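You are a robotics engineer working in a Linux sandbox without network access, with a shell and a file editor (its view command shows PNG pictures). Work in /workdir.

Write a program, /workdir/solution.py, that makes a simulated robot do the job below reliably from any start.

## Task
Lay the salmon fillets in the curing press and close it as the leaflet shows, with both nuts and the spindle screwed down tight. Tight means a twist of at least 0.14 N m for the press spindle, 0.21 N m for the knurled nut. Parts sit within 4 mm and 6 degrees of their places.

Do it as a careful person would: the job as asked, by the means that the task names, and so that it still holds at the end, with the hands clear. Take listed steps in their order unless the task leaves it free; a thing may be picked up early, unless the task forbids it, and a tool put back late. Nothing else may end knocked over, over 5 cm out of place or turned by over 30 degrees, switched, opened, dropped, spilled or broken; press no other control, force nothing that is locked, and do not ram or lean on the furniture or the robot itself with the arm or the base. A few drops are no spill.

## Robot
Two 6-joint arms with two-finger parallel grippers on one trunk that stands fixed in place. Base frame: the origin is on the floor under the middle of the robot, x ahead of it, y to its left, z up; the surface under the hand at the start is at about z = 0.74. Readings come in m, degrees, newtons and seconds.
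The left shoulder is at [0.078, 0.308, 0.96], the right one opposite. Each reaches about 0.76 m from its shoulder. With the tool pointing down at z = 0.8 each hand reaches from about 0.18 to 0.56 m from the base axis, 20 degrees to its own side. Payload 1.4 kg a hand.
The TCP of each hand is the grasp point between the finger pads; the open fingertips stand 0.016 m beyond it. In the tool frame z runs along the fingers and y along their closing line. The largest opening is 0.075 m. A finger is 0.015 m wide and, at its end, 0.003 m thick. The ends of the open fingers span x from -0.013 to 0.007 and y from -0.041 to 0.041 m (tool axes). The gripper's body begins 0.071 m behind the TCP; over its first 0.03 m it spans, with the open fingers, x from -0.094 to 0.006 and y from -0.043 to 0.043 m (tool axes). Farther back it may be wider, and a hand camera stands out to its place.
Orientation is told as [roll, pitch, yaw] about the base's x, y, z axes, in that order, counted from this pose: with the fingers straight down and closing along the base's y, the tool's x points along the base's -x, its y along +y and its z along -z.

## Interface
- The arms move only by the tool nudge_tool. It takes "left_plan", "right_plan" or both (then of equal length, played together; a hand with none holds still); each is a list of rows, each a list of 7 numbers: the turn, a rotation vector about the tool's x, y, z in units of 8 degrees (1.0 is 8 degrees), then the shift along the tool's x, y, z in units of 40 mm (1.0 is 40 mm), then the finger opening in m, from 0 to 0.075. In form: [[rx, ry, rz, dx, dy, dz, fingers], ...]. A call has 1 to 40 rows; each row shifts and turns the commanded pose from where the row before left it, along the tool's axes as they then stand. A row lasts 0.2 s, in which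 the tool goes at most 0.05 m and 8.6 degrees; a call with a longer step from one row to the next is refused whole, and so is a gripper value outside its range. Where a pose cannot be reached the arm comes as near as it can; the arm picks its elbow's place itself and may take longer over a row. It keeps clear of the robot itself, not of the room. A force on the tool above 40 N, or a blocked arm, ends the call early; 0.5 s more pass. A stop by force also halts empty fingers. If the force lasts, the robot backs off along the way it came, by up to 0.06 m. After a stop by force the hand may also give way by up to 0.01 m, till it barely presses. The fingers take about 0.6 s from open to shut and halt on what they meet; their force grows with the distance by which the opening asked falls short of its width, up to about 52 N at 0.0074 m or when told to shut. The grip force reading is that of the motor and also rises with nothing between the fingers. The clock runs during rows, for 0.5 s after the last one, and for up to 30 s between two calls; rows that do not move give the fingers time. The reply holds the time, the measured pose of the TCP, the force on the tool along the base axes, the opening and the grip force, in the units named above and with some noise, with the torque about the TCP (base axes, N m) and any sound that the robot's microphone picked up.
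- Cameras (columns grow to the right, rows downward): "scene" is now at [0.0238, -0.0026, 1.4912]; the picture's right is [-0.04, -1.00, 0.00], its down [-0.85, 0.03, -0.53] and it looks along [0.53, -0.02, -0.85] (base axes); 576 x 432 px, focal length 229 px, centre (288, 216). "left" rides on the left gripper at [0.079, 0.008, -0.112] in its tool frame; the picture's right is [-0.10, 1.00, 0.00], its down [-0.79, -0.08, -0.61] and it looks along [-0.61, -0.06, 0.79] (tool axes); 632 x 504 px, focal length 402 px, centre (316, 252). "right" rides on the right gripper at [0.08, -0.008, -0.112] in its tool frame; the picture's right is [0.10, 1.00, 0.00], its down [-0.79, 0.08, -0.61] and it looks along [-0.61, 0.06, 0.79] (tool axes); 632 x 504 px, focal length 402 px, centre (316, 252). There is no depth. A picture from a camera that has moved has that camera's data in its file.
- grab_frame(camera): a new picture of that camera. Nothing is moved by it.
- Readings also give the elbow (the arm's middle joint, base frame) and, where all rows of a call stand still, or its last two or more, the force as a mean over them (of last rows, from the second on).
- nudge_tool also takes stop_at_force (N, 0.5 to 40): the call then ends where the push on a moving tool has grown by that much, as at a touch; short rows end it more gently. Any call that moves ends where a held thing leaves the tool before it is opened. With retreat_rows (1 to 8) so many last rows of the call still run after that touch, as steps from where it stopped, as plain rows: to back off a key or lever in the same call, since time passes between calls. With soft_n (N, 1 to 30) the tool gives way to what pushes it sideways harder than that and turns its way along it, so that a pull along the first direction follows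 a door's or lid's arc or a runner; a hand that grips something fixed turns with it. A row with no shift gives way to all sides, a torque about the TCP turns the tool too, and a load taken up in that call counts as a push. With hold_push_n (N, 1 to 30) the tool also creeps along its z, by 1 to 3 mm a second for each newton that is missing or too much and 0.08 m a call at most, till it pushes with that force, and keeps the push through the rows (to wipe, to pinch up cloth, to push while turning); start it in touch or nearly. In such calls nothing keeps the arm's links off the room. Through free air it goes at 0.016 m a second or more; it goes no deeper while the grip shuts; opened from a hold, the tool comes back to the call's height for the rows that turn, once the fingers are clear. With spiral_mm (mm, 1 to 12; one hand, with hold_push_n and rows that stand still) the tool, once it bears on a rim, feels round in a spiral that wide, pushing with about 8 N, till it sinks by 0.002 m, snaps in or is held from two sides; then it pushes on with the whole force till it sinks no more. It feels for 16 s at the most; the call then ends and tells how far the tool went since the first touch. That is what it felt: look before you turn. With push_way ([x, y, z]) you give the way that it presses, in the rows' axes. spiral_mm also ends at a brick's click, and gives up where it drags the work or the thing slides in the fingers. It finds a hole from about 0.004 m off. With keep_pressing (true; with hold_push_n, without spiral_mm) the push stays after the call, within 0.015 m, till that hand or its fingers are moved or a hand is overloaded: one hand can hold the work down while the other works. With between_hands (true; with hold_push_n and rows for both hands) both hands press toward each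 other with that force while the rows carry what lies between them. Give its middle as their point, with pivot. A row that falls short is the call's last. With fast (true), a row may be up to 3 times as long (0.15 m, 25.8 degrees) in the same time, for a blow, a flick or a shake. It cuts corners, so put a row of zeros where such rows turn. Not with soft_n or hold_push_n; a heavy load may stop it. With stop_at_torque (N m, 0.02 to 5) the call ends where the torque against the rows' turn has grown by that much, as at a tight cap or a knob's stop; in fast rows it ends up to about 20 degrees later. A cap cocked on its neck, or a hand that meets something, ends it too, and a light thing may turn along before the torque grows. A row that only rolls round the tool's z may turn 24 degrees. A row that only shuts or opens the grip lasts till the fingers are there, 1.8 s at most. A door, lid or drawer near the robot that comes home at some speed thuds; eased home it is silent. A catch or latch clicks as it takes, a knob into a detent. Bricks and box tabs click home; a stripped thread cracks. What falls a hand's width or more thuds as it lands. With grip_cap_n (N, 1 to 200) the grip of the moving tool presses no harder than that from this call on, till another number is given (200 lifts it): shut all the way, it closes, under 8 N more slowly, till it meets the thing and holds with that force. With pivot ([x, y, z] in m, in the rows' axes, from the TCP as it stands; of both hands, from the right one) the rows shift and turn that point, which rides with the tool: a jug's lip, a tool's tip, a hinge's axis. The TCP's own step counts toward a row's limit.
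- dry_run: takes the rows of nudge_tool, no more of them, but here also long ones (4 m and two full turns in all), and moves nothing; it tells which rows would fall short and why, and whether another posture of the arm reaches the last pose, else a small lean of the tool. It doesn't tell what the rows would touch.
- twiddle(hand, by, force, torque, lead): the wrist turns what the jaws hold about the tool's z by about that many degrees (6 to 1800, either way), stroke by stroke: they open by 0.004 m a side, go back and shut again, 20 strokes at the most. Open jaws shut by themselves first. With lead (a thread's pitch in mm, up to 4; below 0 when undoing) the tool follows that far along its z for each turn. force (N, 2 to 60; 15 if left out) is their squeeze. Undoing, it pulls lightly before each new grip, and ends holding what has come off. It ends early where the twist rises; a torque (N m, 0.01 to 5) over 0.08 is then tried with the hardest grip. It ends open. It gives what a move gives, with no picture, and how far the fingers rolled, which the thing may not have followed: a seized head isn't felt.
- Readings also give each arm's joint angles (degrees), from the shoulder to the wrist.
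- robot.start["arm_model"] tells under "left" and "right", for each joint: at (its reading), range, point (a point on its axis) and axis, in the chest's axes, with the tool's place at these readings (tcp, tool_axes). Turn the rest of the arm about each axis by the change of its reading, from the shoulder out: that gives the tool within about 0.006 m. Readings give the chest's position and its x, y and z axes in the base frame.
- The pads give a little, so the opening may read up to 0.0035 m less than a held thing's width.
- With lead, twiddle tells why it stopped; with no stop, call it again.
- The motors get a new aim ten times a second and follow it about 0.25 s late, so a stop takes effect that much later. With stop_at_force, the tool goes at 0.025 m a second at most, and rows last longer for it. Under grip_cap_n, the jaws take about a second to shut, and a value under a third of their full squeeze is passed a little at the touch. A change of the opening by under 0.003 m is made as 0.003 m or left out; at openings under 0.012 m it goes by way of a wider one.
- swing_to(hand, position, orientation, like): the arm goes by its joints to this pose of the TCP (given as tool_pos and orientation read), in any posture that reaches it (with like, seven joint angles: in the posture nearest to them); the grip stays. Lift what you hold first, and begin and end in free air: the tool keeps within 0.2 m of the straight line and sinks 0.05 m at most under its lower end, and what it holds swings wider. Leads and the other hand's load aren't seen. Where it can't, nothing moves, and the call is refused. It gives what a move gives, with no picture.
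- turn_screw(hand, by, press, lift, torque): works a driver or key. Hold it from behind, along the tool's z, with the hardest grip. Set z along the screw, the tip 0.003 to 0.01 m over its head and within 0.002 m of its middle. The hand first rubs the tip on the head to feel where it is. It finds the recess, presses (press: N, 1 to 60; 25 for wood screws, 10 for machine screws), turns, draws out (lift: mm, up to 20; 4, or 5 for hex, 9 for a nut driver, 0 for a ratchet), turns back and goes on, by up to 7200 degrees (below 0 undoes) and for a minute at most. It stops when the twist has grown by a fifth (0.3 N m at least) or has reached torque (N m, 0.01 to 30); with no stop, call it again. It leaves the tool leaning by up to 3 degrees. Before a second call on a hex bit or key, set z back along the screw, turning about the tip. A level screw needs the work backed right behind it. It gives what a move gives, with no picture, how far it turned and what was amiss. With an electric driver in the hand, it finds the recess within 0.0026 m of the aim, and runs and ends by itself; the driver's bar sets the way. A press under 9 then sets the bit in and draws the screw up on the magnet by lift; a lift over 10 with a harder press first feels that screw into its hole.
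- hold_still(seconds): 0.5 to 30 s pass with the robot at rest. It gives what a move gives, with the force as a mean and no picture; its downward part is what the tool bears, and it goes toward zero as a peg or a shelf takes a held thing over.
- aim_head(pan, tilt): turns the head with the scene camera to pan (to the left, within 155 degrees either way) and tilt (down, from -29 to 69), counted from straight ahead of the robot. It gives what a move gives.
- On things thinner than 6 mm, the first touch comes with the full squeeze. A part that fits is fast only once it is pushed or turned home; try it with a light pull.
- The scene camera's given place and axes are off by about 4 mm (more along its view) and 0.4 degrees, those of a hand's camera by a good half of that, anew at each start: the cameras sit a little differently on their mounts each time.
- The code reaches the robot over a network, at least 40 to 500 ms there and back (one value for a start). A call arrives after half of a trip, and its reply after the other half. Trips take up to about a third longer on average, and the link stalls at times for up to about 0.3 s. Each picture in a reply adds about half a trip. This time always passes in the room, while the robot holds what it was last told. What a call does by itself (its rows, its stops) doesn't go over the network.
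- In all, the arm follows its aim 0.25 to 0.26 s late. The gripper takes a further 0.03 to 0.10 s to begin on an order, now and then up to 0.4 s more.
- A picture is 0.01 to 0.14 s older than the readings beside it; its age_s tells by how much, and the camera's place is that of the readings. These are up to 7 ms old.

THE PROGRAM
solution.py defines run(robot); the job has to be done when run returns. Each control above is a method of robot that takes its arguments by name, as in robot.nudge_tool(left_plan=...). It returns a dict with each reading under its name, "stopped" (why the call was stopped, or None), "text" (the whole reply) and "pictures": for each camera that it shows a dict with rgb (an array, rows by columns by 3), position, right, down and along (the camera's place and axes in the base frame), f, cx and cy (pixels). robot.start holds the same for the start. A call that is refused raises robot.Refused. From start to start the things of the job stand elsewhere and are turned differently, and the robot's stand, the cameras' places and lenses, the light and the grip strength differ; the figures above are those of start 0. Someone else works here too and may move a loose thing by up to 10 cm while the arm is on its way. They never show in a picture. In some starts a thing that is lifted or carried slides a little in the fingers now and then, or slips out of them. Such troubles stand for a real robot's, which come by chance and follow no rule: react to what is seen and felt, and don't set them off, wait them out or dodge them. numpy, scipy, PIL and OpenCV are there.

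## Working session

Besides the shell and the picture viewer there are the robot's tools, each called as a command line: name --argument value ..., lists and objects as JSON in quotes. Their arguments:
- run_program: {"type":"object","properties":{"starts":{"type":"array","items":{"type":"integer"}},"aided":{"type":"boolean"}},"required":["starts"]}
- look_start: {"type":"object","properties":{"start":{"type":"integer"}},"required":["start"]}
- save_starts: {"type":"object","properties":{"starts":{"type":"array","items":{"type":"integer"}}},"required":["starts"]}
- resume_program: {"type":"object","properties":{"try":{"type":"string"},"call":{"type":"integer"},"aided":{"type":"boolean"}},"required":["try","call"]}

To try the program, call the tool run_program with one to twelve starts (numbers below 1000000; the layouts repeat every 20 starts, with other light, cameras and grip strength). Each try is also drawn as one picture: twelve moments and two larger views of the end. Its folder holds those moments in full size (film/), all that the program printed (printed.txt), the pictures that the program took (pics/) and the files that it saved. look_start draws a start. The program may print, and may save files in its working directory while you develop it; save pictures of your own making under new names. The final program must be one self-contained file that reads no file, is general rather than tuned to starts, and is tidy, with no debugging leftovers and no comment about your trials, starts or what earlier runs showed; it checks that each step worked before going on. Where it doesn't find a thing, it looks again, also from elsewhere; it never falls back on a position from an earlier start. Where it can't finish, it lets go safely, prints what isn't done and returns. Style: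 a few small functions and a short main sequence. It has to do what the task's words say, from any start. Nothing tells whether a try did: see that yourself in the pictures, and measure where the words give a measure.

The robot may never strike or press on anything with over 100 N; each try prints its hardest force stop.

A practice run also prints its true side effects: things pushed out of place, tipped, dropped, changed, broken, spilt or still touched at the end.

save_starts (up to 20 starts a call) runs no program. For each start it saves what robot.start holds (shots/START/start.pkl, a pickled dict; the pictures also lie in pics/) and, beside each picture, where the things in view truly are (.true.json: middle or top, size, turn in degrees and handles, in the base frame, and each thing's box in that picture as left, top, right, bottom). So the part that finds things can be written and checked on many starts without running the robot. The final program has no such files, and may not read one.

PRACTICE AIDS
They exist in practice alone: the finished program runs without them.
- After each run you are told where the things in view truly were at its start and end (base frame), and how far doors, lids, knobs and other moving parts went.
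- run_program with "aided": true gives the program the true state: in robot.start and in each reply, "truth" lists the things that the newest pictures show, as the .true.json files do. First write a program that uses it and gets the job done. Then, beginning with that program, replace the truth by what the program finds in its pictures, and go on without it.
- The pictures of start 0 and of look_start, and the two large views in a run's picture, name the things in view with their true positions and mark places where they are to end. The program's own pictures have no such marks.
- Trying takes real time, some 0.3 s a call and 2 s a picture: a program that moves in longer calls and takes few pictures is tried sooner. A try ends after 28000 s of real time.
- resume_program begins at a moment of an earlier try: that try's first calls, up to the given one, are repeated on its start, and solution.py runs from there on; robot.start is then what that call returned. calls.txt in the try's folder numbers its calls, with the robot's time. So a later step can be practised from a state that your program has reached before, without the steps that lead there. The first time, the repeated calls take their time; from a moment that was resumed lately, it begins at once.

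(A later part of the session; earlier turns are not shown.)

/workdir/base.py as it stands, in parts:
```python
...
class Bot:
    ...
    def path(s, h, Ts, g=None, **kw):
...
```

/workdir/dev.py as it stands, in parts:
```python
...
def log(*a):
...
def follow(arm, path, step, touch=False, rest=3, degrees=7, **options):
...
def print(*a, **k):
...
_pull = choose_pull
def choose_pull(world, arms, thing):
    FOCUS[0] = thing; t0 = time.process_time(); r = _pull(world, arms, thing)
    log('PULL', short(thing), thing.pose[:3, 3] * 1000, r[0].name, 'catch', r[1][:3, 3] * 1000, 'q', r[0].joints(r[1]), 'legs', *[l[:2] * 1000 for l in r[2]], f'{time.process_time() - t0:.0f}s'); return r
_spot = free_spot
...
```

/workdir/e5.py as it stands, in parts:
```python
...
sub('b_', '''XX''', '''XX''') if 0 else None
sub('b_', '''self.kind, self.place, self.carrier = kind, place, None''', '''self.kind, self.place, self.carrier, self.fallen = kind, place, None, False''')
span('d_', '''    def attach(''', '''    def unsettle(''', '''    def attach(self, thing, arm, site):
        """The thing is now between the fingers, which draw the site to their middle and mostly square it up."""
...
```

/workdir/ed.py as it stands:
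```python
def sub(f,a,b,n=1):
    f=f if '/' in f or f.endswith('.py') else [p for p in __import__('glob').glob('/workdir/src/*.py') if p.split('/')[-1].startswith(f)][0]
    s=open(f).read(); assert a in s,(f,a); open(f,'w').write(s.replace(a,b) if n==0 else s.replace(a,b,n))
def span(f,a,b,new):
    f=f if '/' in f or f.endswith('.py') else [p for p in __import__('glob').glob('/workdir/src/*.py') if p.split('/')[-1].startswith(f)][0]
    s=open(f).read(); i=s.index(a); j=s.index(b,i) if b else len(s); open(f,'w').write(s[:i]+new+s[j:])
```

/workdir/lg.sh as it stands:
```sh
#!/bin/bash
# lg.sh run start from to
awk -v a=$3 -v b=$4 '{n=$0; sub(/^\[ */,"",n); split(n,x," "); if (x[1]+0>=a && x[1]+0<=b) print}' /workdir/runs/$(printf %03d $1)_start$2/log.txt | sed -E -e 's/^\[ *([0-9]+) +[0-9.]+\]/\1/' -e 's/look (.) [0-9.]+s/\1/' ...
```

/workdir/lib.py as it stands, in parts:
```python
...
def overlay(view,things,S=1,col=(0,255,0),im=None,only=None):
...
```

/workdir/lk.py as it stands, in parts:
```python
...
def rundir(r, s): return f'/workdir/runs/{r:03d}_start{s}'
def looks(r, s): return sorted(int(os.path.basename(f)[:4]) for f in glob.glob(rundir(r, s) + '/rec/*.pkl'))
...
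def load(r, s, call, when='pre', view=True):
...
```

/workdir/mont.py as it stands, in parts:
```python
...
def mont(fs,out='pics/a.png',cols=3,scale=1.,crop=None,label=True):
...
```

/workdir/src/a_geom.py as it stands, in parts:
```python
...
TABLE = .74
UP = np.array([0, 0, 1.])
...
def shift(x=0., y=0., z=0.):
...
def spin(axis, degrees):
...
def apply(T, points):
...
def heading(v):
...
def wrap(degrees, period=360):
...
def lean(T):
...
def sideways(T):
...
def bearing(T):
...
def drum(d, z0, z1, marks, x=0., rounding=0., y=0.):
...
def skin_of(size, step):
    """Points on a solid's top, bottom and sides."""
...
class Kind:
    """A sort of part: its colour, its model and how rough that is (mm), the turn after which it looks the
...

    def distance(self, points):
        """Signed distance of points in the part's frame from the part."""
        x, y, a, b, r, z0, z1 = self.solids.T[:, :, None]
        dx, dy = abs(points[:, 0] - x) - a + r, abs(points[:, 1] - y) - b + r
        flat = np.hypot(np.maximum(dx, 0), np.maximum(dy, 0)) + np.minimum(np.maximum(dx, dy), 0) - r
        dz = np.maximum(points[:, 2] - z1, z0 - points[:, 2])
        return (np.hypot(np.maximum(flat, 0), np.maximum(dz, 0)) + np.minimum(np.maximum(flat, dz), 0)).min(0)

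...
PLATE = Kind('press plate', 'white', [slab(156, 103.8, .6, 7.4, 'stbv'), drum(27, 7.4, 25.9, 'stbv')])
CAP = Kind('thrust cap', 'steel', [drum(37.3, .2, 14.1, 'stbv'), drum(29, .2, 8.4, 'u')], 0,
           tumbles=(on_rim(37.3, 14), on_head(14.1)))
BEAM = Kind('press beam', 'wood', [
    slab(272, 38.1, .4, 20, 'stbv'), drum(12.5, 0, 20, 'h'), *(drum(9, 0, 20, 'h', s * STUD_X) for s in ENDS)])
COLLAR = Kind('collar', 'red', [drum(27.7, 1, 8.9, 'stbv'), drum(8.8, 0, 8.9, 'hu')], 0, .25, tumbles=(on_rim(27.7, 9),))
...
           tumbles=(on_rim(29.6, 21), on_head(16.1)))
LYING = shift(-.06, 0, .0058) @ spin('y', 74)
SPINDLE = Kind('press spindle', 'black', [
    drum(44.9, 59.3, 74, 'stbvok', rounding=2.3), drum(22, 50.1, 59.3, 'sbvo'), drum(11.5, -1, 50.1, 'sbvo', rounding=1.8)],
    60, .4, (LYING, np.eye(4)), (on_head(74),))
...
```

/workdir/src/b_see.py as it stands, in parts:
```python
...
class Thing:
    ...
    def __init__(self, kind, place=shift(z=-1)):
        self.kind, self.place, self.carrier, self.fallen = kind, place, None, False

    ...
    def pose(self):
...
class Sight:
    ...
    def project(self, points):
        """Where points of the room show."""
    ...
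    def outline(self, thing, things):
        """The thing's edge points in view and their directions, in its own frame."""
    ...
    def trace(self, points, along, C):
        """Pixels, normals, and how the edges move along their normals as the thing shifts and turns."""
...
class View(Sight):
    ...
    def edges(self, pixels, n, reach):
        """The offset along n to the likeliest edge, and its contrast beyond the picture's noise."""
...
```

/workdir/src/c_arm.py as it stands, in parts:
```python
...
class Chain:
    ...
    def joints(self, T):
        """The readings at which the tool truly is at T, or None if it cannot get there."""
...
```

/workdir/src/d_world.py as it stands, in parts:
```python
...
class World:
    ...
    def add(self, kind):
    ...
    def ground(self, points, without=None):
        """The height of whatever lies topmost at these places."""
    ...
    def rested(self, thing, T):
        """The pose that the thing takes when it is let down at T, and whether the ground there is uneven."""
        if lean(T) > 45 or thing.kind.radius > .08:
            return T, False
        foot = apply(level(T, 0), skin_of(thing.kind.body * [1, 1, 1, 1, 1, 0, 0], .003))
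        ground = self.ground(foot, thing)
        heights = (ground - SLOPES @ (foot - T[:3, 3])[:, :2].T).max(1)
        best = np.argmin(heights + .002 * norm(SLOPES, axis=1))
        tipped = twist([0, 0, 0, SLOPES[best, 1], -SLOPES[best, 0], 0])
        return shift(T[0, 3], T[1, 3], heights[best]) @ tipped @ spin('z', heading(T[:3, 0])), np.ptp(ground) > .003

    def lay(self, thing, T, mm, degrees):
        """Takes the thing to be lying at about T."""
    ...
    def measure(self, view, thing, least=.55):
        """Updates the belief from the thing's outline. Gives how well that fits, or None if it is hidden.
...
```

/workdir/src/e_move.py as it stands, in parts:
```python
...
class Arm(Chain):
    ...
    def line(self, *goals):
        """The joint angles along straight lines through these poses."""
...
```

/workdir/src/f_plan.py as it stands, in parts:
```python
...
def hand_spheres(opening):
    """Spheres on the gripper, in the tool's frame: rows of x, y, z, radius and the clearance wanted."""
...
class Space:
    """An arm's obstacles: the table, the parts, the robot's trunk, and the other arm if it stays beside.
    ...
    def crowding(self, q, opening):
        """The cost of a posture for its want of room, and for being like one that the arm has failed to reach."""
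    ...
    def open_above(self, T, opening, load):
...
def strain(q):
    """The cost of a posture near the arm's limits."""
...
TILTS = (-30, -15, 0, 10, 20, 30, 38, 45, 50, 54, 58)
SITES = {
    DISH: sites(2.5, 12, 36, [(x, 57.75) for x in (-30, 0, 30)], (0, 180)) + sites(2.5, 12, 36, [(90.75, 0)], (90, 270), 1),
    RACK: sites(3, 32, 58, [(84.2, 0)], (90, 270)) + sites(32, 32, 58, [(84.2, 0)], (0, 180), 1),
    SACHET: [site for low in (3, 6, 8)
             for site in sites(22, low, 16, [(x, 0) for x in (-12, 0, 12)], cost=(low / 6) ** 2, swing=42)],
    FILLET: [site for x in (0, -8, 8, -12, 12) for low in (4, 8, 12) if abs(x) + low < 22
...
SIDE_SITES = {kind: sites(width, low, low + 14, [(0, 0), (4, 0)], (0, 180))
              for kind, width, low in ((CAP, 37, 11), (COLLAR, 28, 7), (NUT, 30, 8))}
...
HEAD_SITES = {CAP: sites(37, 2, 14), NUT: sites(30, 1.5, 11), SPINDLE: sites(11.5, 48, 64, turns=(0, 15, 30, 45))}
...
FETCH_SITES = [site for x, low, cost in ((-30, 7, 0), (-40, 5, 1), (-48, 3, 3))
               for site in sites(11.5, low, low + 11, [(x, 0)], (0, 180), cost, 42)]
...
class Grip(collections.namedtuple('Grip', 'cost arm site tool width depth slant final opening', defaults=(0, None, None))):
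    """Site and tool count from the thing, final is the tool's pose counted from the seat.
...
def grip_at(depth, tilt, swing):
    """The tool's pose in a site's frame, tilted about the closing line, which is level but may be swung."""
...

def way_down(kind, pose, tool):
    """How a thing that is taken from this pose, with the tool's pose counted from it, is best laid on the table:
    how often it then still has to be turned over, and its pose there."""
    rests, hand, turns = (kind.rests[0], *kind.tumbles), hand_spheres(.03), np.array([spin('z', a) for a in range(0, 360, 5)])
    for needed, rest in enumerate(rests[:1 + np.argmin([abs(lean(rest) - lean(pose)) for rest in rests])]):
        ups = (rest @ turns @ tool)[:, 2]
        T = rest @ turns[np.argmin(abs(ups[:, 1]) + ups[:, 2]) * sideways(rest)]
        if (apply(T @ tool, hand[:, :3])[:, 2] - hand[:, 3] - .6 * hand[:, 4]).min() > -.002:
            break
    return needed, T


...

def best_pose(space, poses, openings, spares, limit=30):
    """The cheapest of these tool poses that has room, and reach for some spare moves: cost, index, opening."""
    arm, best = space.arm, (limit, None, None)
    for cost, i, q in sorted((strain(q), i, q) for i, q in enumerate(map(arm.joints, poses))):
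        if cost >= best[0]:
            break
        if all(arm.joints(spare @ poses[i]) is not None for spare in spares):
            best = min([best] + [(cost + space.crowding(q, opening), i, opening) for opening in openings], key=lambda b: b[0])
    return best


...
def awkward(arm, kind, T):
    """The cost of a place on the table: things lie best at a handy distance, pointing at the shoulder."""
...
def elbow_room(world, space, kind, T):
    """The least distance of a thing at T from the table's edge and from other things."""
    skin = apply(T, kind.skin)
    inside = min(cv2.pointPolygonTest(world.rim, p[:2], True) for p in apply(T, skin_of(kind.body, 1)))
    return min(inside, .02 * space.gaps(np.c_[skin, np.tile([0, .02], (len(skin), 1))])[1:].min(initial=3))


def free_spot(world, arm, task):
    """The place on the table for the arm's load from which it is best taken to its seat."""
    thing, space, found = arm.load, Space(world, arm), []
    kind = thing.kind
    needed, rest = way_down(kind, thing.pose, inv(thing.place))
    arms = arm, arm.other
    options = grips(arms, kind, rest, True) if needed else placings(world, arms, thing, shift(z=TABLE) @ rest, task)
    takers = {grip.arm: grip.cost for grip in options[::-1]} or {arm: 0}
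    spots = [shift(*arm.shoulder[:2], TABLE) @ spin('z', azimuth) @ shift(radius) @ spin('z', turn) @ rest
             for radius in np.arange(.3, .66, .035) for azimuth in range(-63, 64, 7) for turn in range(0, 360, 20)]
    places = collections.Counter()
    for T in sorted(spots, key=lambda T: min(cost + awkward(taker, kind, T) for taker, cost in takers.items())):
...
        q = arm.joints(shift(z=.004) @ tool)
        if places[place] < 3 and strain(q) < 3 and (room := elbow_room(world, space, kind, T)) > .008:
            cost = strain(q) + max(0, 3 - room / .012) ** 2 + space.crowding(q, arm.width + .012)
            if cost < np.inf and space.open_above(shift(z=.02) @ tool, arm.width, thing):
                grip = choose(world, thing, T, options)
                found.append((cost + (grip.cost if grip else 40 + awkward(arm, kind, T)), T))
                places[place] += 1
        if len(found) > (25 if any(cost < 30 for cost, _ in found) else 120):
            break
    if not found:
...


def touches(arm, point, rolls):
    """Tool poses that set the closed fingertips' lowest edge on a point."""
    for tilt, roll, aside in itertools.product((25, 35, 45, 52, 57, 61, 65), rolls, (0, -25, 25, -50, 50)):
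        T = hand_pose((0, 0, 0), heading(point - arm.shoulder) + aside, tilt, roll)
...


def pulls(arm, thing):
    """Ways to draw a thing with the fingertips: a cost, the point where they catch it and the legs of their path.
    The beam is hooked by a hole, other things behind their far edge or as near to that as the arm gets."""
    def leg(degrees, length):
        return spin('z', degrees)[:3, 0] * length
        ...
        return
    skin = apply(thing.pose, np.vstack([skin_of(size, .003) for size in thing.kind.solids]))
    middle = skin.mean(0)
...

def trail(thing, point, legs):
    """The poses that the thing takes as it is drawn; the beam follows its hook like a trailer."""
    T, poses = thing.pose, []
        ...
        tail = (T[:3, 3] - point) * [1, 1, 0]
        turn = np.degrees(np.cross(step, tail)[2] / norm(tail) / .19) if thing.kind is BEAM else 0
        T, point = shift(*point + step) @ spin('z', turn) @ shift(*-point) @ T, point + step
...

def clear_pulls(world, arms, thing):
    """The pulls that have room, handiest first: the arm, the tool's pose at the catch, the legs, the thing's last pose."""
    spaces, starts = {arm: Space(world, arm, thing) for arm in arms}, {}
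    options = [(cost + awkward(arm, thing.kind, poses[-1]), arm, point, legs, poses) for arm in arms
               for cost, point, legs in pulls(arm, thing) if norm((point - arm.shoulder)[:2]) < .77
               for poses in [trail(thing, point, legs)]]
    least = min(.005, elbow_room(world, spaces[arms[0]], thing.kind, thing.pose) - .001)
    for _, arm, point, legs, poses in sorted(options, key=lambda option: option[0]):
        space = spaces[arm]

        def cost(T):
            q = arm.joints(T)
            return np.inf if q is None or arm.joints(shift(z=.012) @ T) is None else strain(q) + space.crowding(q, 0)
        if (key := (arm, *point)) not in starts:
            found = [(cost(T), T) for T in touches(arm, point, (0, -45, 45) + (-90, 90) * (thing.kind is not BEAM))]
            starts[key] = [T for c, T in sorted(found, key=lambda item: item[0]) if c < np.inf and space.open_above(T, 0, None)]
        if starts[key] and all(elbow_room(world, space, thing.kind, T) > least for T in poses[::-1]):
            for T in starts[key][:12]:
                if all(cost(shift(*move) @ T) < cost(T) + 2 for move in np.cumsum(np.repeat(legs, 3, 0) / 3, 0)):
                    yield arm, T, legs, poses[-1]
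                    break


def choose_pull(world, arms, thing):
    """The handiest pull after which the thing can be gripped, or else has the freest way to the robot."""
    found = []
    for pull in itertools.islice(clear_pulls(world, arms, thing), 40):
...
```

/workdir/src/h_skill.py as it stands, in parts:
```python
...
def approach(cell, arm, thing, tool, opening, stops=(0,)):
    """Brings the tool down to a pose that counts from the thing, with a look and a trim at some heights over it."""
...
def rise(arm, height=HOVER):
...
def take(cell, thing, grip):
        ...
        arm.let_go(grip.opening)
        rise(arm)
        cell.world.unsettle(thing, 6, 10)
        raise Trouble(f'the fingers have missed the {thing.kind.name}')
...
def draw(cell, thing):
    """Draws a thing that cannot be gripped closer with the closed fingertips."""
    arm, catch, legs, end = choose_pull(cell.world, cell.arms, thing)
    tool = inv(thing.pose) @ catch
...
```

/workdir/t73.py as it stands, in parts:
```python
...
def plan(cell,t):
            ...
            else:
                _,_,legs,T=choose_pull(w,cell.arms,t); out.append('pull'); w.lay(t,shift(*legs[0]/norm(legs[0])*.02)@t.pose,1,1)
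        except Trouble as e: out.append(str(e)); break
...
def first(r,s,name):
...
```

```bash
cd /workdir; cat > ev.sh <<'E'
#!/bin/bash
# ev.sh run start [from to]: events in one line
awk -v a=${3:-0} -v b=${4:-99999} '{n=$0; sub(/^\[ */,"",n); split(n,x," "); if (x[1]+0>=a && x[1]+0<=b) print}' runs/$(printf %03d $1)_start$2/log.txt | grep -a -E "TAKE|PULL|SPOT|PRINT|RESULT|UPSET|REFOUND|Error" | sed -E -e 's/^\[ *([0-9]+) +[0-9.]+\]/\1/' -e 's/TAKE (...)[a-z]* \[[^]]*\] (.)[a-z]* (R?)(OUGH)? cost ([0-9]+)[.0-9]* (w[0-9]+) lean ([0-9]+) tilt ([-0-9]+) swing ([-0-9]+).*/\1 \2\3 \6 l\7 t\8 s\9/' -e 's/ s-?0$//' -e 's/PULL (...).*/PULL \1/' -e 's/^[0-9]+ SPOT.*lean /> /' -e 's/PRINT [^:]*: the /! /' -e 's/(press|knurled|thrust|salmon) [a-z]+ ?//' -e 's/err\[[^]]*\]//' -e 's/ +/ /g' | awk '{k=$0; sub(/^[0-9]+ /,"",k); if(k==p){n++}else{if(n>1)printf " x%d",n; printf "%s%s",(NR>1?"; ":""),$0; n=1}; p=k} END{if(n>1)printf " x%d",n; print ""}'
E
chmod +x ev.sh; for s in 6 16 17 18 13 4 8 14 0 1 2 9; do echo -n "== $s: "; ./ev.sh 31 $s; done
```

```text
== 6: 34 PULL spi x2; 61 REFOUND; 63 ! has moved; 65 PULL spi x3; 113 REFOUND; 115 PULL spi x4; 171 REFOUND; 173 PULL spi x3; 212 REFOUND; 214 PULL spi; 222 RESULT FAIL spindl; 226 RESULT ok nut 0 ; 226 nut rR w30 l0 t45; > 90 2s; 246 UPSET nut ; 250 ! has moved; 252 nut rR w30 l90 t-38; > 90 1s; 272 ! has moved; 274 RESULT ok nut 3 ; 277 RESULT ok collar 0 tilt 0/0; 277 col lR w28 l0 t45; > 90 2s; 298 UPSET collar tilt 0/0; 302 RESULT ok collar 0 tilt 0/0
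== 16: 34 PULL spi; 48 REFOUND; 50 spi rR w47 l75 t45; > 74 2s; 73 RESULT ok spindl 2 tilt 73/74; 73 spi rR w12 l73 t45; > 180 2s; 93 UPSET spindl tilt 179/180; 97 REFOUND; 99 spi rR w12 l180 t65; 101 ! has moved; 103 spi rR w12 l180 t65; > 74 2s; 124 RESULT ok spindl 2 tilt 72/73; 128 RESULT ok nut 0 ; 128 nut lR w30 l0 t45; > 90 2s; 149 UPSET nut ; 155 nut l w30 l0 t10; 190 RESULT nut on ; 193 RESULT ok cap 0 tilt 0/0; 193 cap rR w37 l0 t45; > 90 1s; 218 UPSET cap tilt 90/180; 218 cap lR w37 l90 t50; 230 ! fingers have missed the ; 235 RESULT ok cap 0 tilt 0/180
== 17: 34 spi rR w15 l74 t58; > 74 2s; 57 RESULT ok spindl 1 tilt 72/66; 57 spi rR w12 l72 t54 s15; 60 ! right arm was stopped: a row fell short; 65 RESULT ok spindl 0 tilt 71/66; 68 RESULT ok nut 0 ; 68 nut rR w30 l0 t45; > 90 2s; 90 UPSET nut ; 90 nut rR w30 l90 t50; > 180 7s; 109 UPSET nut ; 113 REFOUND; 115 RESULT ok nut 0 ; 117 PULL cap; 133 RESULT ok cap 1 tilt 0/0; 133 cap rR w37 l0 t45; > 90 2s; 155 UPSET cap tilt 88/90; 155 cap rR w37 l88 t50; > 180 5s; 176 UPSET cap tilt 179/180; 180 ! has moved; 182 RESULT ok cap 1 tilt 0/180
== 18: 34 ! has moved; 36 ! is not where it was; 40 REFOUND; 42 ! is not where it was; 46 REFOUND; 48 ! has moved; 50 REFOUND; 52 ! has moved; 54 spi rR w15 l73 t62; > 74 3s; 68 ! right arm was stopped: stopped in row 6 (right hand): the held thing left the tool; the commanded pose is now the measured one; 72 spi lR w12 l179 t65; > 180 2s; 98 spi lR w12 l179 t65; > 180 2s; 116 REFOUND; 118 spi lR w12 l180 t65; > 180 2s; 139 REFOUND; 141 spi lR w12 l179 t65; 143 ! left arm cannot reach that far; 145 spi lR w12 l179 t65; > 74 2s; 167 ! has moved; 169 RESULT ok spindl 12 tilt 73/74; 169 spi lR w12 l73 t50; > 180 2s; 189 UPSET spindl tilt 179/180; 193 spi lR w12 l180 t65; > 180 2s;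 214 spi lR w12 l179 t65; > 180 2s; 234 spi lR w12 l179 t65; 236 ! has moved; 238 spi lR w12 l180 t65; > 180 2s; 256 spi lR w12 l180 t65; > 180 2s; 273 spi lR w12 l180 t65; > 180 2s; 291 spi lR w12 l180 t65; > 180 1s; 308 spi lR w12 l179 t65; > 180 1s; 326 spi lR w12 l180 t65; > 180 2s; 345 spi lR w12 l180 t65; > 180 1s; 364 spi lR w12 l180 t65; > 180 1s; 382 spi lR w12 l180 t65; > 180 1s; 399 spi lR w12 l179 t65; > 180 1s; 417 spi lR w12 l179 t65; > 180 1s; 434 RESULT FAIL spindl; 438 RESULT ok nut 0 ; 438 nut rR w30 l0 t45; > 90 2s; 457 ! right arm was stopped: stopped in row 5 (right hand): the held thing left the tool; the commanded pose is now the measured one; 462 REFOUND; 464 RESULT ok nut 0 ; 468 RESULT ok collar 0 tilt 0/0; 468 col lR w28 l0 t45; > 90 1s; 491 UPSET collar tilt 0/0; 495 RESULT ok collar 0 tilt 0/0
== 13: 34 spi rR w15 l74 t50 s-15; > 74 2s; 55 RESULT ok spindl 1 tilt 73/74; 55 spi rR w12 l73 t50; > 180 2s; 73 UPSET spindl tilt 179/180; 77 spi rR w12 l180 t65; > 180 2s; 99 spi rR w12 l180 t65; > 180 2s; 119 spi rR w12 l180 t65; > 180 2s; 139 spi rR w12 l179 t65; 141 ! is not where it was; 145 REFOUND; 147 spi rR w12 l179 t65; > 180 2s; 165 spi rR w12 l180 t65; > 180 2s; 184 spi rR w12 l180 t65; > 180 2s; 206 spi rR w12 l180 t65; > 180 2s; 224 spi rR w12 l180 t65; 226 ! is not where it was; 230 spi rR w12 l179 t65; > 180 2s; 248 spi rR w12 l180 t65; > 180 2s; 267 spi rR w12 l180 t65; > 180 2s; 286 spi rR w12 l180 t65; > 180 2s; 305 spi rR w12 l179 t65; > 180 2s; 322 RESULT FAIL spindl; 325 RESULT ok nut 0 ; 325 nut rR w30 l0 t45; > 90 2s; 349 UPSET nut ; 349 nut rR w30 l90 t50; > 180 9s; 373 UPSET nut ; 377 ! has moved; 379 nut rR w30 l177 t45; > 90 1s; 402 nut rR w30 l90 t45; > 0 2s; 421 RESULT ok nut 3 ; 425 RESULT ok cap 0 tilt 0/0; 425 cap rR w37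 l0 t45; > 90 1s; 450 UPSET cap tilt 0/0; 450 NO UPSET; 454 RESULT ok cap 0 tilt 0/0
== 4: 34 REFOUND; 36 spi rR w12 l74 t45; > 74 2s; 58 RESULT ok spindl 1 tilt 74/74; 58 spi rR w12 l74 t50; > 180 2s; 79 UPSET spindl tilt 180/180; 83 spi rR w12 l180 t65; > 180 3s; 104 spi rR w12 l180 t65; 108 ! is not where it was; 113 spi rR w12 l180 t65; > 180 2s; 134 REFOUND; 136 spi rR w12 l180 t65; 138 ! is not where it was; 142 ! has moved; 144 spi lR w12 l180 t65; > 180 1s; 167 spi lR w12 l179 t65; > 180 1s; 186 spi lR w12 l179 t65; > 180 1s; 204 spi lR w12 l180 t65; > 180 1s; 222 spi lR w12 l180 t65; > 180 1s; 240 spi lR w12 l180 t65; > 180 1s; 258 spi lR w12 l180 t65; > 180 1s; 277 spi lR w12 l180 t65; > 180 1s; 295 spi lR w12 l180 t65; > 180 1s; 311 RESULT FAIL spindl; 314 RESULT ok nut 0 ; 314 nut lR w30 l0 t45; > 90 1s; 338 UPSET nut ; 344 nut l w30 l0 t10; 382 RESULT nut on ; 385 RESULT ok cap 0 tilt 1/0; 385 cap rR w37 l1 t45; > 90 1s; 401 ! right arm was stopped: stopped in row 4 (right hand): the held thing left the tool; the commanded pose is now the measured one; 405 RESULT ok cap 0 tilt 0/0
== 8: 34 REFOUND; 36 spi rR w12 l74 t38; > 74 2s; 58 RESULT ok spindl 1 tilt 71/64; 58 spi rR w12 l71 t50; 83 UPSET spindl tilt 65/64; 87 RESULT ok spindl 0 tilt 74/64; 89 RESULT ok nut 0 ; 89 nut lR w30 l0 t45; > 90 2s; 115 UPSET nut ; 119 nut l w30 l0 t10; 159 RESULT nut on ; 162 ! has moved; 164 ! is out of reach x13; 188 RESULT FAIL cap
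== 14: 34 spi rR w15 l75 t38; > 74 2s; 54 ! has moved; 58 RESULT ok spindl 2 tilt 76/73; 58 spi rR w12 l76 t50 s-30; > 180 2s; 79 UPSET spindl tilt 179/180; 83 REFOUND; 85 spi lR w12 l180 t65; > 74 2s; 109 REFOUND; 111 RESULT ok spindl 1 tilt 74/73; 115 RESULT ok nut 0 ; 115 nut rR w30 l0 t45; > 90 3s; 137 UPSET nut ; 141 nut rR w30 l90 t45; > 90 2s; 162 nut rR w30 l90 t45; > 90 2s; 180 nut rR w30 l90 t45; > 0 3s; 199 RESULT ok nut 3 ; 203 RESULT ok cap 0 tilt 0/0; 203 cap rR w37 l0 t45; > 90 1s; 224 UPSET cap tilt 89/90; 224 cap rR w37 l89 t50; > 180 6s; 245 UPSET cap tilt 176/180; 249 cap rR w37 l89 t-0; 251 ! is not where it was; 255 cap rR w37 l89 t-0; 257 ! is not where it was x2; 265 ! has moved; 267 RESULT ok cap 4 tilt 0/180
== 0: 34 spi rR w15 l73 t45; > 74 3s; 57 ! is not where it was; 61 RESULT ok spindl 2 tilt 72/70; 61 spi rR w12 l72 t50; > 180 2s; 79 UPSET spindl tilt 179/180; 83 ! has moved; 85 spi rR w12 l179 t65; 87 ! has moved; 89 spi rR w12 l179 t65; 94 ! has moved x2; 99 spi rR w12 l180 t65; > 180 3s; 121 spi rR w12 l180 t65; > 180 3s; 139 REFOUND; 141 spi rR w12 l180 t65; 150 ! right arm was stopped: stopped in row 8 (right hand): the held thing left the tool; the commanded pose is now the measured one; 155 REFOUND; 157 spi rR w15 l73 t38; > 74 2s; 177 REFOUND; 179 RESULT ok spindl 8 tilt 74/73; 183 RESULT ok nut 0 ; 183 nut lR w30 l0 t45; > 90 2s; 207 UPSET nut ; 213 nut l w30 l0 t10; 245 RESULT nut on ; 247 col lR w28 l0 t30; > 0 2s; 267 RESULT ok collar 1 tilt 0/0; 267 col lR w28 l0 t45; > 90 1s; 291 UPSET collar tilt 0/0; 295 col lR w28 l0 t-0; > 0 3s; 315 col lR w28 l0 t-0; > 0 3s; 332 col lR w28 l0 t-0; > 0 2s; 349 RESULT ok collar 3 tilt 0/0
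== 1: 34 REFOUND; 36 spi rR w47 l73 t54; > 74 3s; 58 RESULT ok spindl 1 tilt 74/73; 58 NO UPSET; 62 RESULT ok spindl 0 tilt 74/73; 66 RESULT ok nut 0 ; 66 nut lR w30 l0 t45; > 90 1s; 92 UPSET nut ; 92 nut lR w30 l90 t50; 97 ! is not where it was; 102 REFOUND; 104 nut lR w30 l90 t-38; > 90 1s; 121 nut lR w30 l90 t45; > 0 2s; 140 RESULT ok nut 2 ; 143 RESULT ok cap 0 tilt 0/0; 143 cap rR w37 l0 t45; > 90 2s; 164 UPSET cap tilt 92/94; 164 cap rR w37 l92 t50; > 180 9s; 184 UPSET cap tilt 179/180; 188 ! is not where it was; 192 cap rR w37 l89 t0; 194 ! has moved; 196 RESULT ok cap 2 tilt 0/180
== 2: 34 ! has moved; 36 RESULT ok spindl 1 tilt 0/0; 36 NO UPSET; 40 RESULT ok spindl 0 tilt 0/0; 44 RESULT ok nut 0 ; 44 nut lR w30 l0 t45; > 90 2s; 72 UPSET nut ; 76 REFOUND; 78 RESULT ok nut 0 ; 81 RESULT ok cap 0 tilt 0/0; 81 cap rR w37 l0 t45; 86 ! is not where it was; 91 REFOUND; 93 RESULT ok cap 0 tilt 0/0
== 9: 34 spi rR w12 l74 t45; > 74 2s; 56 RESULT ok spindl 1 tilt 75/74; 56 spi rR w12 l75 t50; > 180 2s; 82 UPSET spindl tilt 76/73; 86 REFOUND; 88 RESULT ok spindl 0 tilt 73/73; 91 RESULT ok nut 0 ; 91 nut lR w30 l0 t45; > 90 1s; 112 UPSET nut ; 112 nut lR w30 l178 t45; > 180 9s; 134 UPSET nut ; 138 ! has moved; 140 REFOUND; 142 RESULT ok nut 1 ; 146 RESULT ok collar 0 tilt 0/0; 146 col lR w28 l0 t45; > 90 3s; 166 UPSET collar tilt 0/0; 170 RESULT ok collar 0 tilt 0/0
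```

```bash
cd /workdir && cat > t74.py <<'E'
from lk import *
ims=[]
for a in sys.argv[1:]:
    s,c=map(int,a.split(':')); c=max(x for x in looks(31,s) if x<=c)
    cell,arm,v,R=load(31,s,c,'post'); t=cell.stock[R['sought']] if R['sought'] else arm.load; S=3; im=overlay(v,cell.world.things,S,(0,255,0),only=[t]); u=v.project(apply(t.pose,t.kind.box[0])).astype(int)*S
    im=np.pad(im,((130,130),(130,130),(0,0)))[u[1]:u[1]+260,u[0]:u[0]+260].copy(); cv2.putText(im,f'{s}:{c} l{lean(t.pose):.0f} {R["shares"].get(cell.stock.index(t),0):.2f}',(3,14),0,.5,(0,255,255)); ims.append(im)
mont(ims,cols=5)
E
python3 t74.py 16:235 17:176 17:182 14:245 14:267 1:184 17:109 17:115 9:142 13:379
```

```text
(no output)
```

View /workdir/pics/a.png

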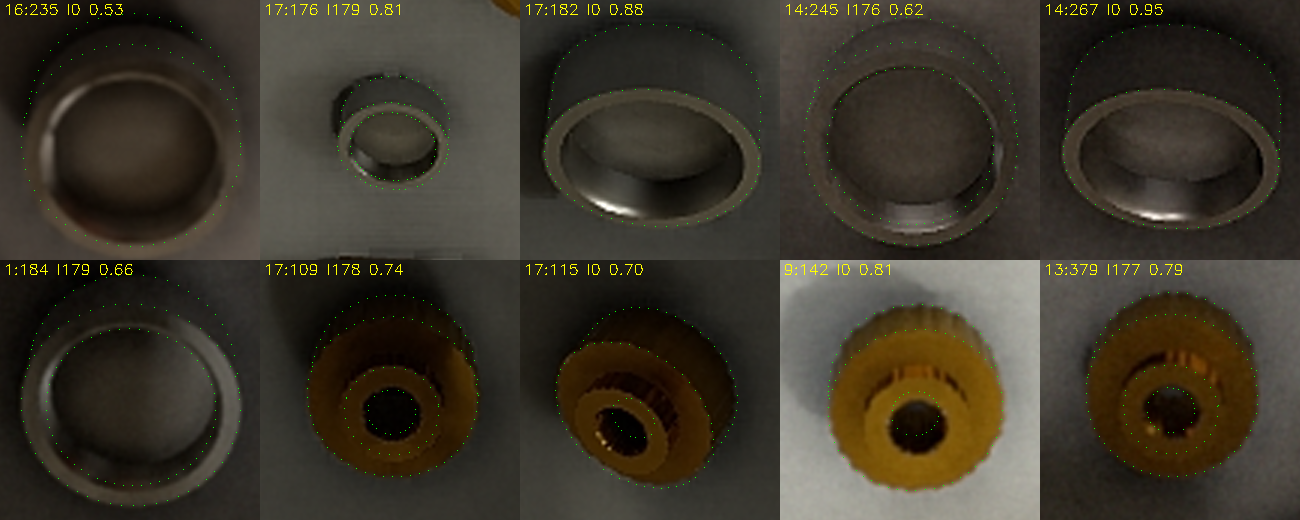

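```bash
cd /workdir && cat > t75.py <<'E'
from lk import *
def ev(kind,pieces,L):
    kind.edges=Kind('x','x',pieces).edges; o=[]
    for s,c in L:
        cell,arm,v,R=load(31,s,c,'post'); t=cell.stock[R['sought']]; w=cell.world
        w.lay(t,shift(*t.pose[:2,3],TABLE)@kind.tumbles[1],3,3)
        for _ in range(2): sh=w.measure(v,t,.3)
        ol=v.outline(t,w.things); u,n,_=v.trace(*ol,inv(arm.camera)@t.pose); off,_=v.edges(u,n,3); o.append((sh,np.mean(np.minimum(abs(off),2))))
    return np.mean(o,0).round(2).tolist()
L=[(17,182),(14,267),(1,184)]
for d in (30,30.6,31.2,31.8): print('cap',d,ev(CAP,[drum(37.3,.2,14.1,'stbv'),drum(d,.2,8.4,'u')],L))
L=[(17,109),(17,115),(9,142),(13,379)]
for d,h,z in ((17.2,8.1,0),(17.8,8.1,0),(18.4,8.1,0),(17.8,8.8,0),(17.8,8.8,.7),(17.8,8.4,.3)): print('nut',d,h,z,ev(NUT,[drum(29.6,5.1,16.1,'stbv'),drum(h,z,16.1,'hu'),drum(d,z,5.1,'sbv')],L))
E
python3 t75.py; ./lg.sh 31 6 30 80 | grep -v -E "view|SNAP" | cut -c1-130 | head -24
```

```text
cap 30 [0.76, 0.63]
cap 30.6 [0.91, 0.5]
cap 31.2 [0.91, 0.33]
cap 31.8 [0.92, 0.29]
nut 17.2 8.1 0 [0.82, 0.5]
nut 17.8 8.1 0 [0.82, 0.46]
nut 18.4 8.1 0 [0.82, 0.54]
nut 17.8 8.8 0 [0.91, 0.4]
nut 17.8 8.8 0.7 [0.89, 0.43]
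nut 17.8 8.4 0.3 [0.85, 0.45]
31 r w75.0
34 r w75.0 spindl 0.78 err[1 0 -1] tilt 74/74
34 PULL spindl [763.3 -232.5 745.5] right catch [789.1 -199.8 794.4] q [5.2 92.4 23.6 3 64.1 -97.3] legs [-114.7 35.4] 1s
36 r w0.0 spindl 0.70 err[1 0 -0] tilt 74/74
38 trim [-0.5 1.4 3 ]2.3 -> [-0.3 -0.2 -0.8]0.7 2 calls
40 r w0.0 spindl 0.55 err[1 1 -0] tilt 74/74
47 r w75.0 spindl 0.67 err[-1 -2 0] tilt 73/74
47 PULL spindl [761.9 -234.9 745.7] right catch [787.1 -200.3 797.5] q [5.2 89 29.8 -0.2 64.2 -97.4] legs [-118.9 -16.2] 1s
49 r w0.0 spindl 0.74 err[0 -1 -1] tilt 74/74
50 trim [3.9 2.7 3 ]5.3 -> [0.2 0.8 0.7]1.2 1 calls
52 r w0.0 spindl 0.73 err[-0 2 -1] tilt 74/74
54 trim [0.6 4.2 2.6]4.6 -> [0.6 -0.5 2.4]1.6 2 calls
61 r w75.0 spindl 0.74 err[1 -1 -0] tilt 74/74
61 REFOUND
63 r w75.0 spindl 1.00 err[-2 -2 -1] tilt 76/74
63 PRINT press spindle: the press spindle has moved
65 r w75.0 spindl 0.83 err[2 -2 -0] tilt 75/74
65 PULL spindl [764.1 -234.3 746.3] right catch [790.2 -200.4 796.4] q [5.2 91.3 25.2 2.2 64.2 -97.3] legs [-118.9 -16.1] 1s
67 r w0.0 spindl 0.70 err[1 -2 0] tilt 75/74
69 trim [-1.3 2.4 0.3]3.1 -> [-1.4 0.4 -3.5]2.4 2 calls
71 r w0.0 spindl 0.75 err[1 -2 1] tilt 75/74
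74 trim [-1.5 1.5 2.5]2.7 -> [-0.2 0.9 0.4]1.1 3 calls
```

```bash
cd /workdir && python3 - <<'E'
from ed import *
sub('a_',"drum(29, .2, 8.4, 'u')","drum(31.6, .2, 8.4, 'u')")
sub('a_','''NUT = Kind('knurled nut', 'brass', [drum(29.6, 5.1, 16.1, 'stbv'), drum(8.1, 0, 16.1, 'hu'), drum(16, 0, 5.1, 'sbv')], 0,
           tumbles=''','''NUT = Kind('knurled nut', 'brass', [
    drum(29.6, 5.1, 16.1, 'stbv'), drum(17.8, 0, 5.1, 'sbv'), drum(8.1, 0, 16.1, 'h'), drum(8.8, 0, 16.1, 'u')],
    0, tumbles=''')
sub('a_','''    def distance(self''','''    def rest_like(self, T):
        """The way to lie that is most like the pose T."""
        rest = min(self.rests + self.tumbles, key=lambda rest: abs(lean(rest) - lean(T)))
        return rest @ spin('z', (180 - heading(T[2])) * sideways(rest))

    def distance(self''')
sub('d_','''        if lean(T) > 45 or thing.kind.radius > .08:
            return T, False
''','''        if thing.kind.radius > .08:
            return T, False
        if lean(rest := thing.kind.rest_like(T)):
            middle, rest = [UP * thing.kind.body[5:].mean()], spin('z', bearing(T) - bearing(rest)) @ rest
            return shift(*(apply(T, middle) - apply(rest, middle))[0, :2], *self.ground(apply(T, middle), thing)) @ rest, False
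''')
span('f_','def way_down(','def best_pose(','''def way_down(kind, pose, tool, tips=(0,)):
    """How a thing that is taken from this pose, with the tool's pose counted from it, is best laid on the table:
    how often it then still has to be turned over, its pose there, and that in which it is let go, which may be tipped."""
    rests, hand, turns = (kind.rests[0], *kind.tumbles), hand_spheres(.03), np.array([spin('z', a) for a in range(0, 360, 5)])
    for needed, rest in enumerate(rests[:1 + np.argmin([abs(lean(rest) - lean(pose)) for rest in rests])]):
        ups = (rest @ turns @ tool)[:, 2]
        rest = rest @ turns[np.argmin(abs(ups[:, 1]) + ups[:, 2]) * sideways(rest)]
        for tip in tips:
            T = rest @ tool @ spin('y', tip) @ inv(tool)
            T = shift(*(apply(rest, kind.box[0]) - apply(T, kind.box[0]))[:2], -apply(T, kind.skin)[:, 2].min() * bool(tip)) @ T
            if (apply(T @ tool, hand[:, :3])[:, 2] - hand[:, 3] - .6 * hand[:, 4]).min() > -.002:
                return needed, rest, T
    return needed, rest, rest


def grips(arms, kind, pose, rough=False):
    """Ways to hold a thing that lies at this pose, cheapest first. Rough ones serve to fetch it or to turn it over."""
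    rest, places, tilts, found = kind.rest_like(pose), SITES[kind], TILTS, []
    tumbled = lean(rest) > lean(kind.rests[0]) + 1
    if lean(rest):
        places = SIDE_SITES[kind] + FETCH_SITES * (rough and kind is SPINDLE) if sideways(rest) else HEAD_SITES[kind]
        tilts += (62, 65, -38, -42, -45, -50, -58) if tumbled else (62, 65)
    for (cost, site, width, depth, most), tilt, swing in itertools.product(places, tilts, (0, -15, 15, -30, 30, -42, 42)):
        if abs(swing) <= most * rough:
            tool = inv(rest) @ site @ grip_at(depth, tilt, swing)
            cost += (tilt / 45) ** 2 + (tilt < 0) + (swing / 15) ** 2 + (rough and tumbled and 8 * way_down(kind, pose, tool)[0])
            found += [Grip(cost, arm, inv(rest) @ site, tool, width, depth, .0004 * abs(swing)) for arm in arms]
    return sorted(found, key=lambda grip: grip.cost)


''')
sub('f_','''    needed, rest = way_down(kind, thing.pose, inv(thing.place))
''','''    needed, rest, tipped = way_down(kind, thing.pose, inv(thing.place), (0, 6, -6, 12, -12, 20, -20))
''')
sub('f_','''        tool, place = T @ inv(thing.place), (*T[:2, 3] // .03, bearing(T) // 30 * (kind.period > 0 or sideways(T)))
''','''        tool = T @ inv(rest) @ tipped @ inv(thing.place)
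        place = (*T[:2, 3] // .03, bearing(T) // 30 * (kind.period > 0 or sideways(T)))
''')
sub('f_','''40 + awkward(arm, kind, T)), T))''','''40 + awkward(arm, kind, T)), tool @ thing.place))''')
sub('f_','''    inside = min(cv2.pointPolygonTest(world.rim, p[:2], True) for p in apply(T, skin_of(kind.body, 1)))
''','''    inside = min(cv2.pointPolygonTest(world.rim, p, True) for p in cv2.convexHull(np.float32(skin[:, :2]))[:, 0]) - .005
''')
sub('f_','(25, 35, 45, 52, 57, 61, 65), rolls, (0, -25, 25, -50, 50)','(25, 35, 45, 52, 57, 61, 65, 70, 75), rolls, (0, -15, 15, -30, 30, -50, 50)')
sub('f_','''    The beam is hooked by a hole, other things behind their far edge or as near to that as the arm gets."""''','''    The beam is hooked by a hole, other things behind their far edge or as near to that as the arm gets.
    A lying spindle is better rolled round its tip, by a push on its knob, hub or shaft."""''')
sub('f_','''    skin = apply(thing.pose, np.vstack([skin_of(size, .003)''','''    if thing.kind is SPINDLE and sideways(thing.pose):
        tip = shift(*thing.pose[:3, 3]) @ spin('z', bearing(thing.pose))
        side = np.sign(wrap(bearing(thing.pose) - heading(tip[:3, 3] - arm.shoulder)))
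        for (x, y, z), turn in itertools.product(((.064, .029, .028), (.048, .018, .02), (.04, .014, .012)), (35, 50)):
            arc = [apply(tip @ spin('z', side * a), [x, -side * y, z]) for a in (0, turn / 2, turn)]
            yield -15 - 100 * x - turn / 4, arc[0], np.diff(arc, axis=0)
    skin = apply(thing.pose, np.vstack([skin_of(size, .003)''')
sub('f_','''the beam follows its hook like a trailer."""''','''a long one follows like a trailer."""''')
sub('f_','''norm(tail) / .19) if thing.kind is BEAM else 0''','''norm(tail) / {BEAM: .19, SPINDLE: .07}.get(thing.kind, np.inf))''')
span('f_','def clear_pulls(','def choose_pull(','''def clear_pulls(world, arms, thing):
    """The pulls that have room, handiest and untried first:
    the arm, the tool's pose at the catch, the fingertips' path and the thing's last pose."""
    spaces, starts = {arm: Space(world, arm, thing) for arm in arms}, {}
    options = [(cost + awkward(arm, thing.kind, poses[-1]) + 5 * repeats, arm, point, legs, poses) for arm in arms
               for cost, point, legs in pulls(arm, thing) if norm((point - arm.shoulder)[:2]) < .78
               for poses, repeats in [(trail(thing, point, legs), sum(norm(point - p) < .008 for p in thing.catches))]]
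    least = min(.005, elbow_room(world, spaces[arms[0]], thing.kind, thing.pose) - .001)
    for _, arm, point, legs, poses in sorted(options, key=lambda option: option[0]):
        space = spaces[arm]

        def cost(T):
            q = arm.joints(T)
            return np.inf if q is None or arm.joints(shift(z=.012) @ T) is None else strain(q) + space.crowding(q, 0)
        if (key := (arm, *point)) not in starts:
            found = [(cost(T), T) for T in touches(arm, point, (0, -45, 45) + (-90, 90) * (thing.kind is not BEAM))
                     if thing.kind.distance(apply(inv(thing.pose) @ T, hand_spheres(0)[:, :3])).min() > -.001]
            starts[key] = [T for c, T in sorted(found, key=lambda item: item[0]) if c < np.inf and space.open_above(T, 0, None)]
        if starts[key] and all(elbow_room(world, space, thing.kind, T) > least for T in poses[::-1]):
            moves = np.cumsum([0 * UP, *np.repeat(legs, 4, 0) / 4], 0)
            costs = [max(cost(shift(*move) @ T) for move in moves) for T in starts[key][:12]]
            if min(costs) < cost(starts[key][0]) + 2:
                yield arm, starts[key][np.argmin(costs)], point + moves[::4], poses[-1]


''')
span('h_','''    arm, catch, legs, end = choose_pull''','''    rise(arm)
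    cell.world.lay(thing, end''','''    arm, catch, path, end = choose_pull(cell.world, cell.arms, thing)
    tool = inv(thing.pose) @ catch
    thing.catches.append(path[0])
    approach(cell, arm, thing, tool, 0, (.004,))
    down = shift(z=-.006 if thing.kind is BEAM else -.004) @ thing.pose @ tool
    arm.follow(arm.line(*(shift(*move) @ down for move in path - path[0])), .007, True)
''')
sub('b_','''self.kind, self.place, self.carrier, self.fallen = kind, place, None, False''','''self.kind, self.place, self.carrier = kind, place, None
        self.fallen, self.catches = False, []''')
sub('dev.py',"*[l[:2] * 1000 for l in r[2]]","*[l[:2] * 1000 for l in np.diff(r[2], axis=0)], 'z', round((r[2][0][2] - TABLE) * 1000)")
sub('t73.py',"out.append('pull'); w.lay(t,shift(*legs[0]/norm(legs[0])*.02)@t.pose,1,1)","out.append(f'pull z{(legs[0][2]-TABLE)*1000:.0f} {((legs[-1]-legs[0])[:2]*1000).round()} t{180-lean(C):.0f}'); w.lay(t,T,1,1)")
sub('t73.py',"_,_,legs,T=","_,C,legs,T=")
E
cat > t76.py <<'E'
from t73 import *
def job2(x):
    r,s,c=x; cell,arm,_,R=load(r,s,c,'post',False); t=cell.stock[R['sought']]; return f'{r}:{s}:{c} {t.kind.name[-6:]} '+plan(cell,t)
J=[(31,6,34),(31,16,34),(31,8,164)]
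for r,S in ((30,(5,6,10,12,13,14,16,17,19)),(26,(4,8,15))):
  for s in S:
    seen=set()
    for l in open(rundir(r,s)+'/log.txt',errors='ignore'):
        if ' PULL ' in l and (k:=l.split('PULL ')[1].split()[0]) not in seen: seen.add(k); J.append((r,s,int(l[1:].split()[0])))
for o in Pool(2).imap(job2,J): print(o)
E
time python3 t76.py 2>&1 | tail -30
```

```text
31:6:34 pindle pull z18 [-26.  24.] t70 | r c7 w15 t54 s-15 o43 >74 | PUT r c0 w47 t10 s0 o69 3s
31:16:34 pindle pull z26 [-34.  27.] t57 | r c4 w15 t50 s0 o37 >74 | PUT r c0 w47 t0 s0 o60 4s
31:8:164 st cap the thrust cap is out of reach 1s
30:5:419 st cap pull z14 [-75. -28.] t57 | PUT r c1 w37 t38 s0 o50 2s
30:5:473 s beam pull z20 [ 118. -155.] t52 | pull z20 [-180.  -75.] t57 | PUT r c3 w38 t45 s0 o60 22s
30:6:495 s beam pull z20 [-130. -225.] t45 | PUT r c5 w38 t50 s0 o60 4s
30:6:981 pindle pull z17 [-27.  24.] t70 | r c6 w15 t54 s-15 o43 >74 | PUT r c0 w47 t0 s0 o69 3s
30:10:198 fillet pull z27 [-120.  -10.] t65 | r c3 w48 t38 s-15 o75 >0 | PUT r c6 w48 t30 s0 o61 7s
30:10:515 s beam pull z20 [-130. -225.] t35 | PUT r c2 w38 t38 s0 o51 5s
30:12:251  slice pull z10 [-117.  -25.] t57 | PUT r c1 w41 t45 s0 o63 1s
30:12:503 s beam pull z20 [-130. -175.] t45 | PUT r c3 w38 t45 s0 o51 4s
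30:13:478 s beam pull z20 [ -87. -200.] t35 | PUT r c2 w38 t38 s0 o60 6s
30:14:447 s beam pull z20 [-250.    0.] t45 | PUT r c1 w38 t20 s0 o51 4s
30:16:1060 pindle l c5 w15 t58 s-0 o22 >74 | PUT l c0 w47 t0 s-0 o69 2s
30:17:407 st cap pull z14 [-120.   -9.] t61 | PUT r c1 w37 t30 s0 o50 1s
30:17:462 s beam pull z20 [-225.  130.] t45 | PUT l c2 w38 t38 s0 o51 4s
30:17:1029 pindle r c5 w15 t58 s0 o37 >74 | PUT r c1 w47 t20 s0 o69 2s
30:19:522 s beam pull z20 [-130. -225.] t25 | PUT r c2 w38 t20 s0 o60 6s
26:4:599 s beam pull z21 [-130. -225.] t35 | PUT r c2 w38 t45 s0 o51 5s
26:8:526 s beam pull z20 [-125.  217.] t35 | PUT l c2 w38 t20 s0 o60 4s
real	0m48.659s
user	1m32.060s
sys	0m0.068s
```

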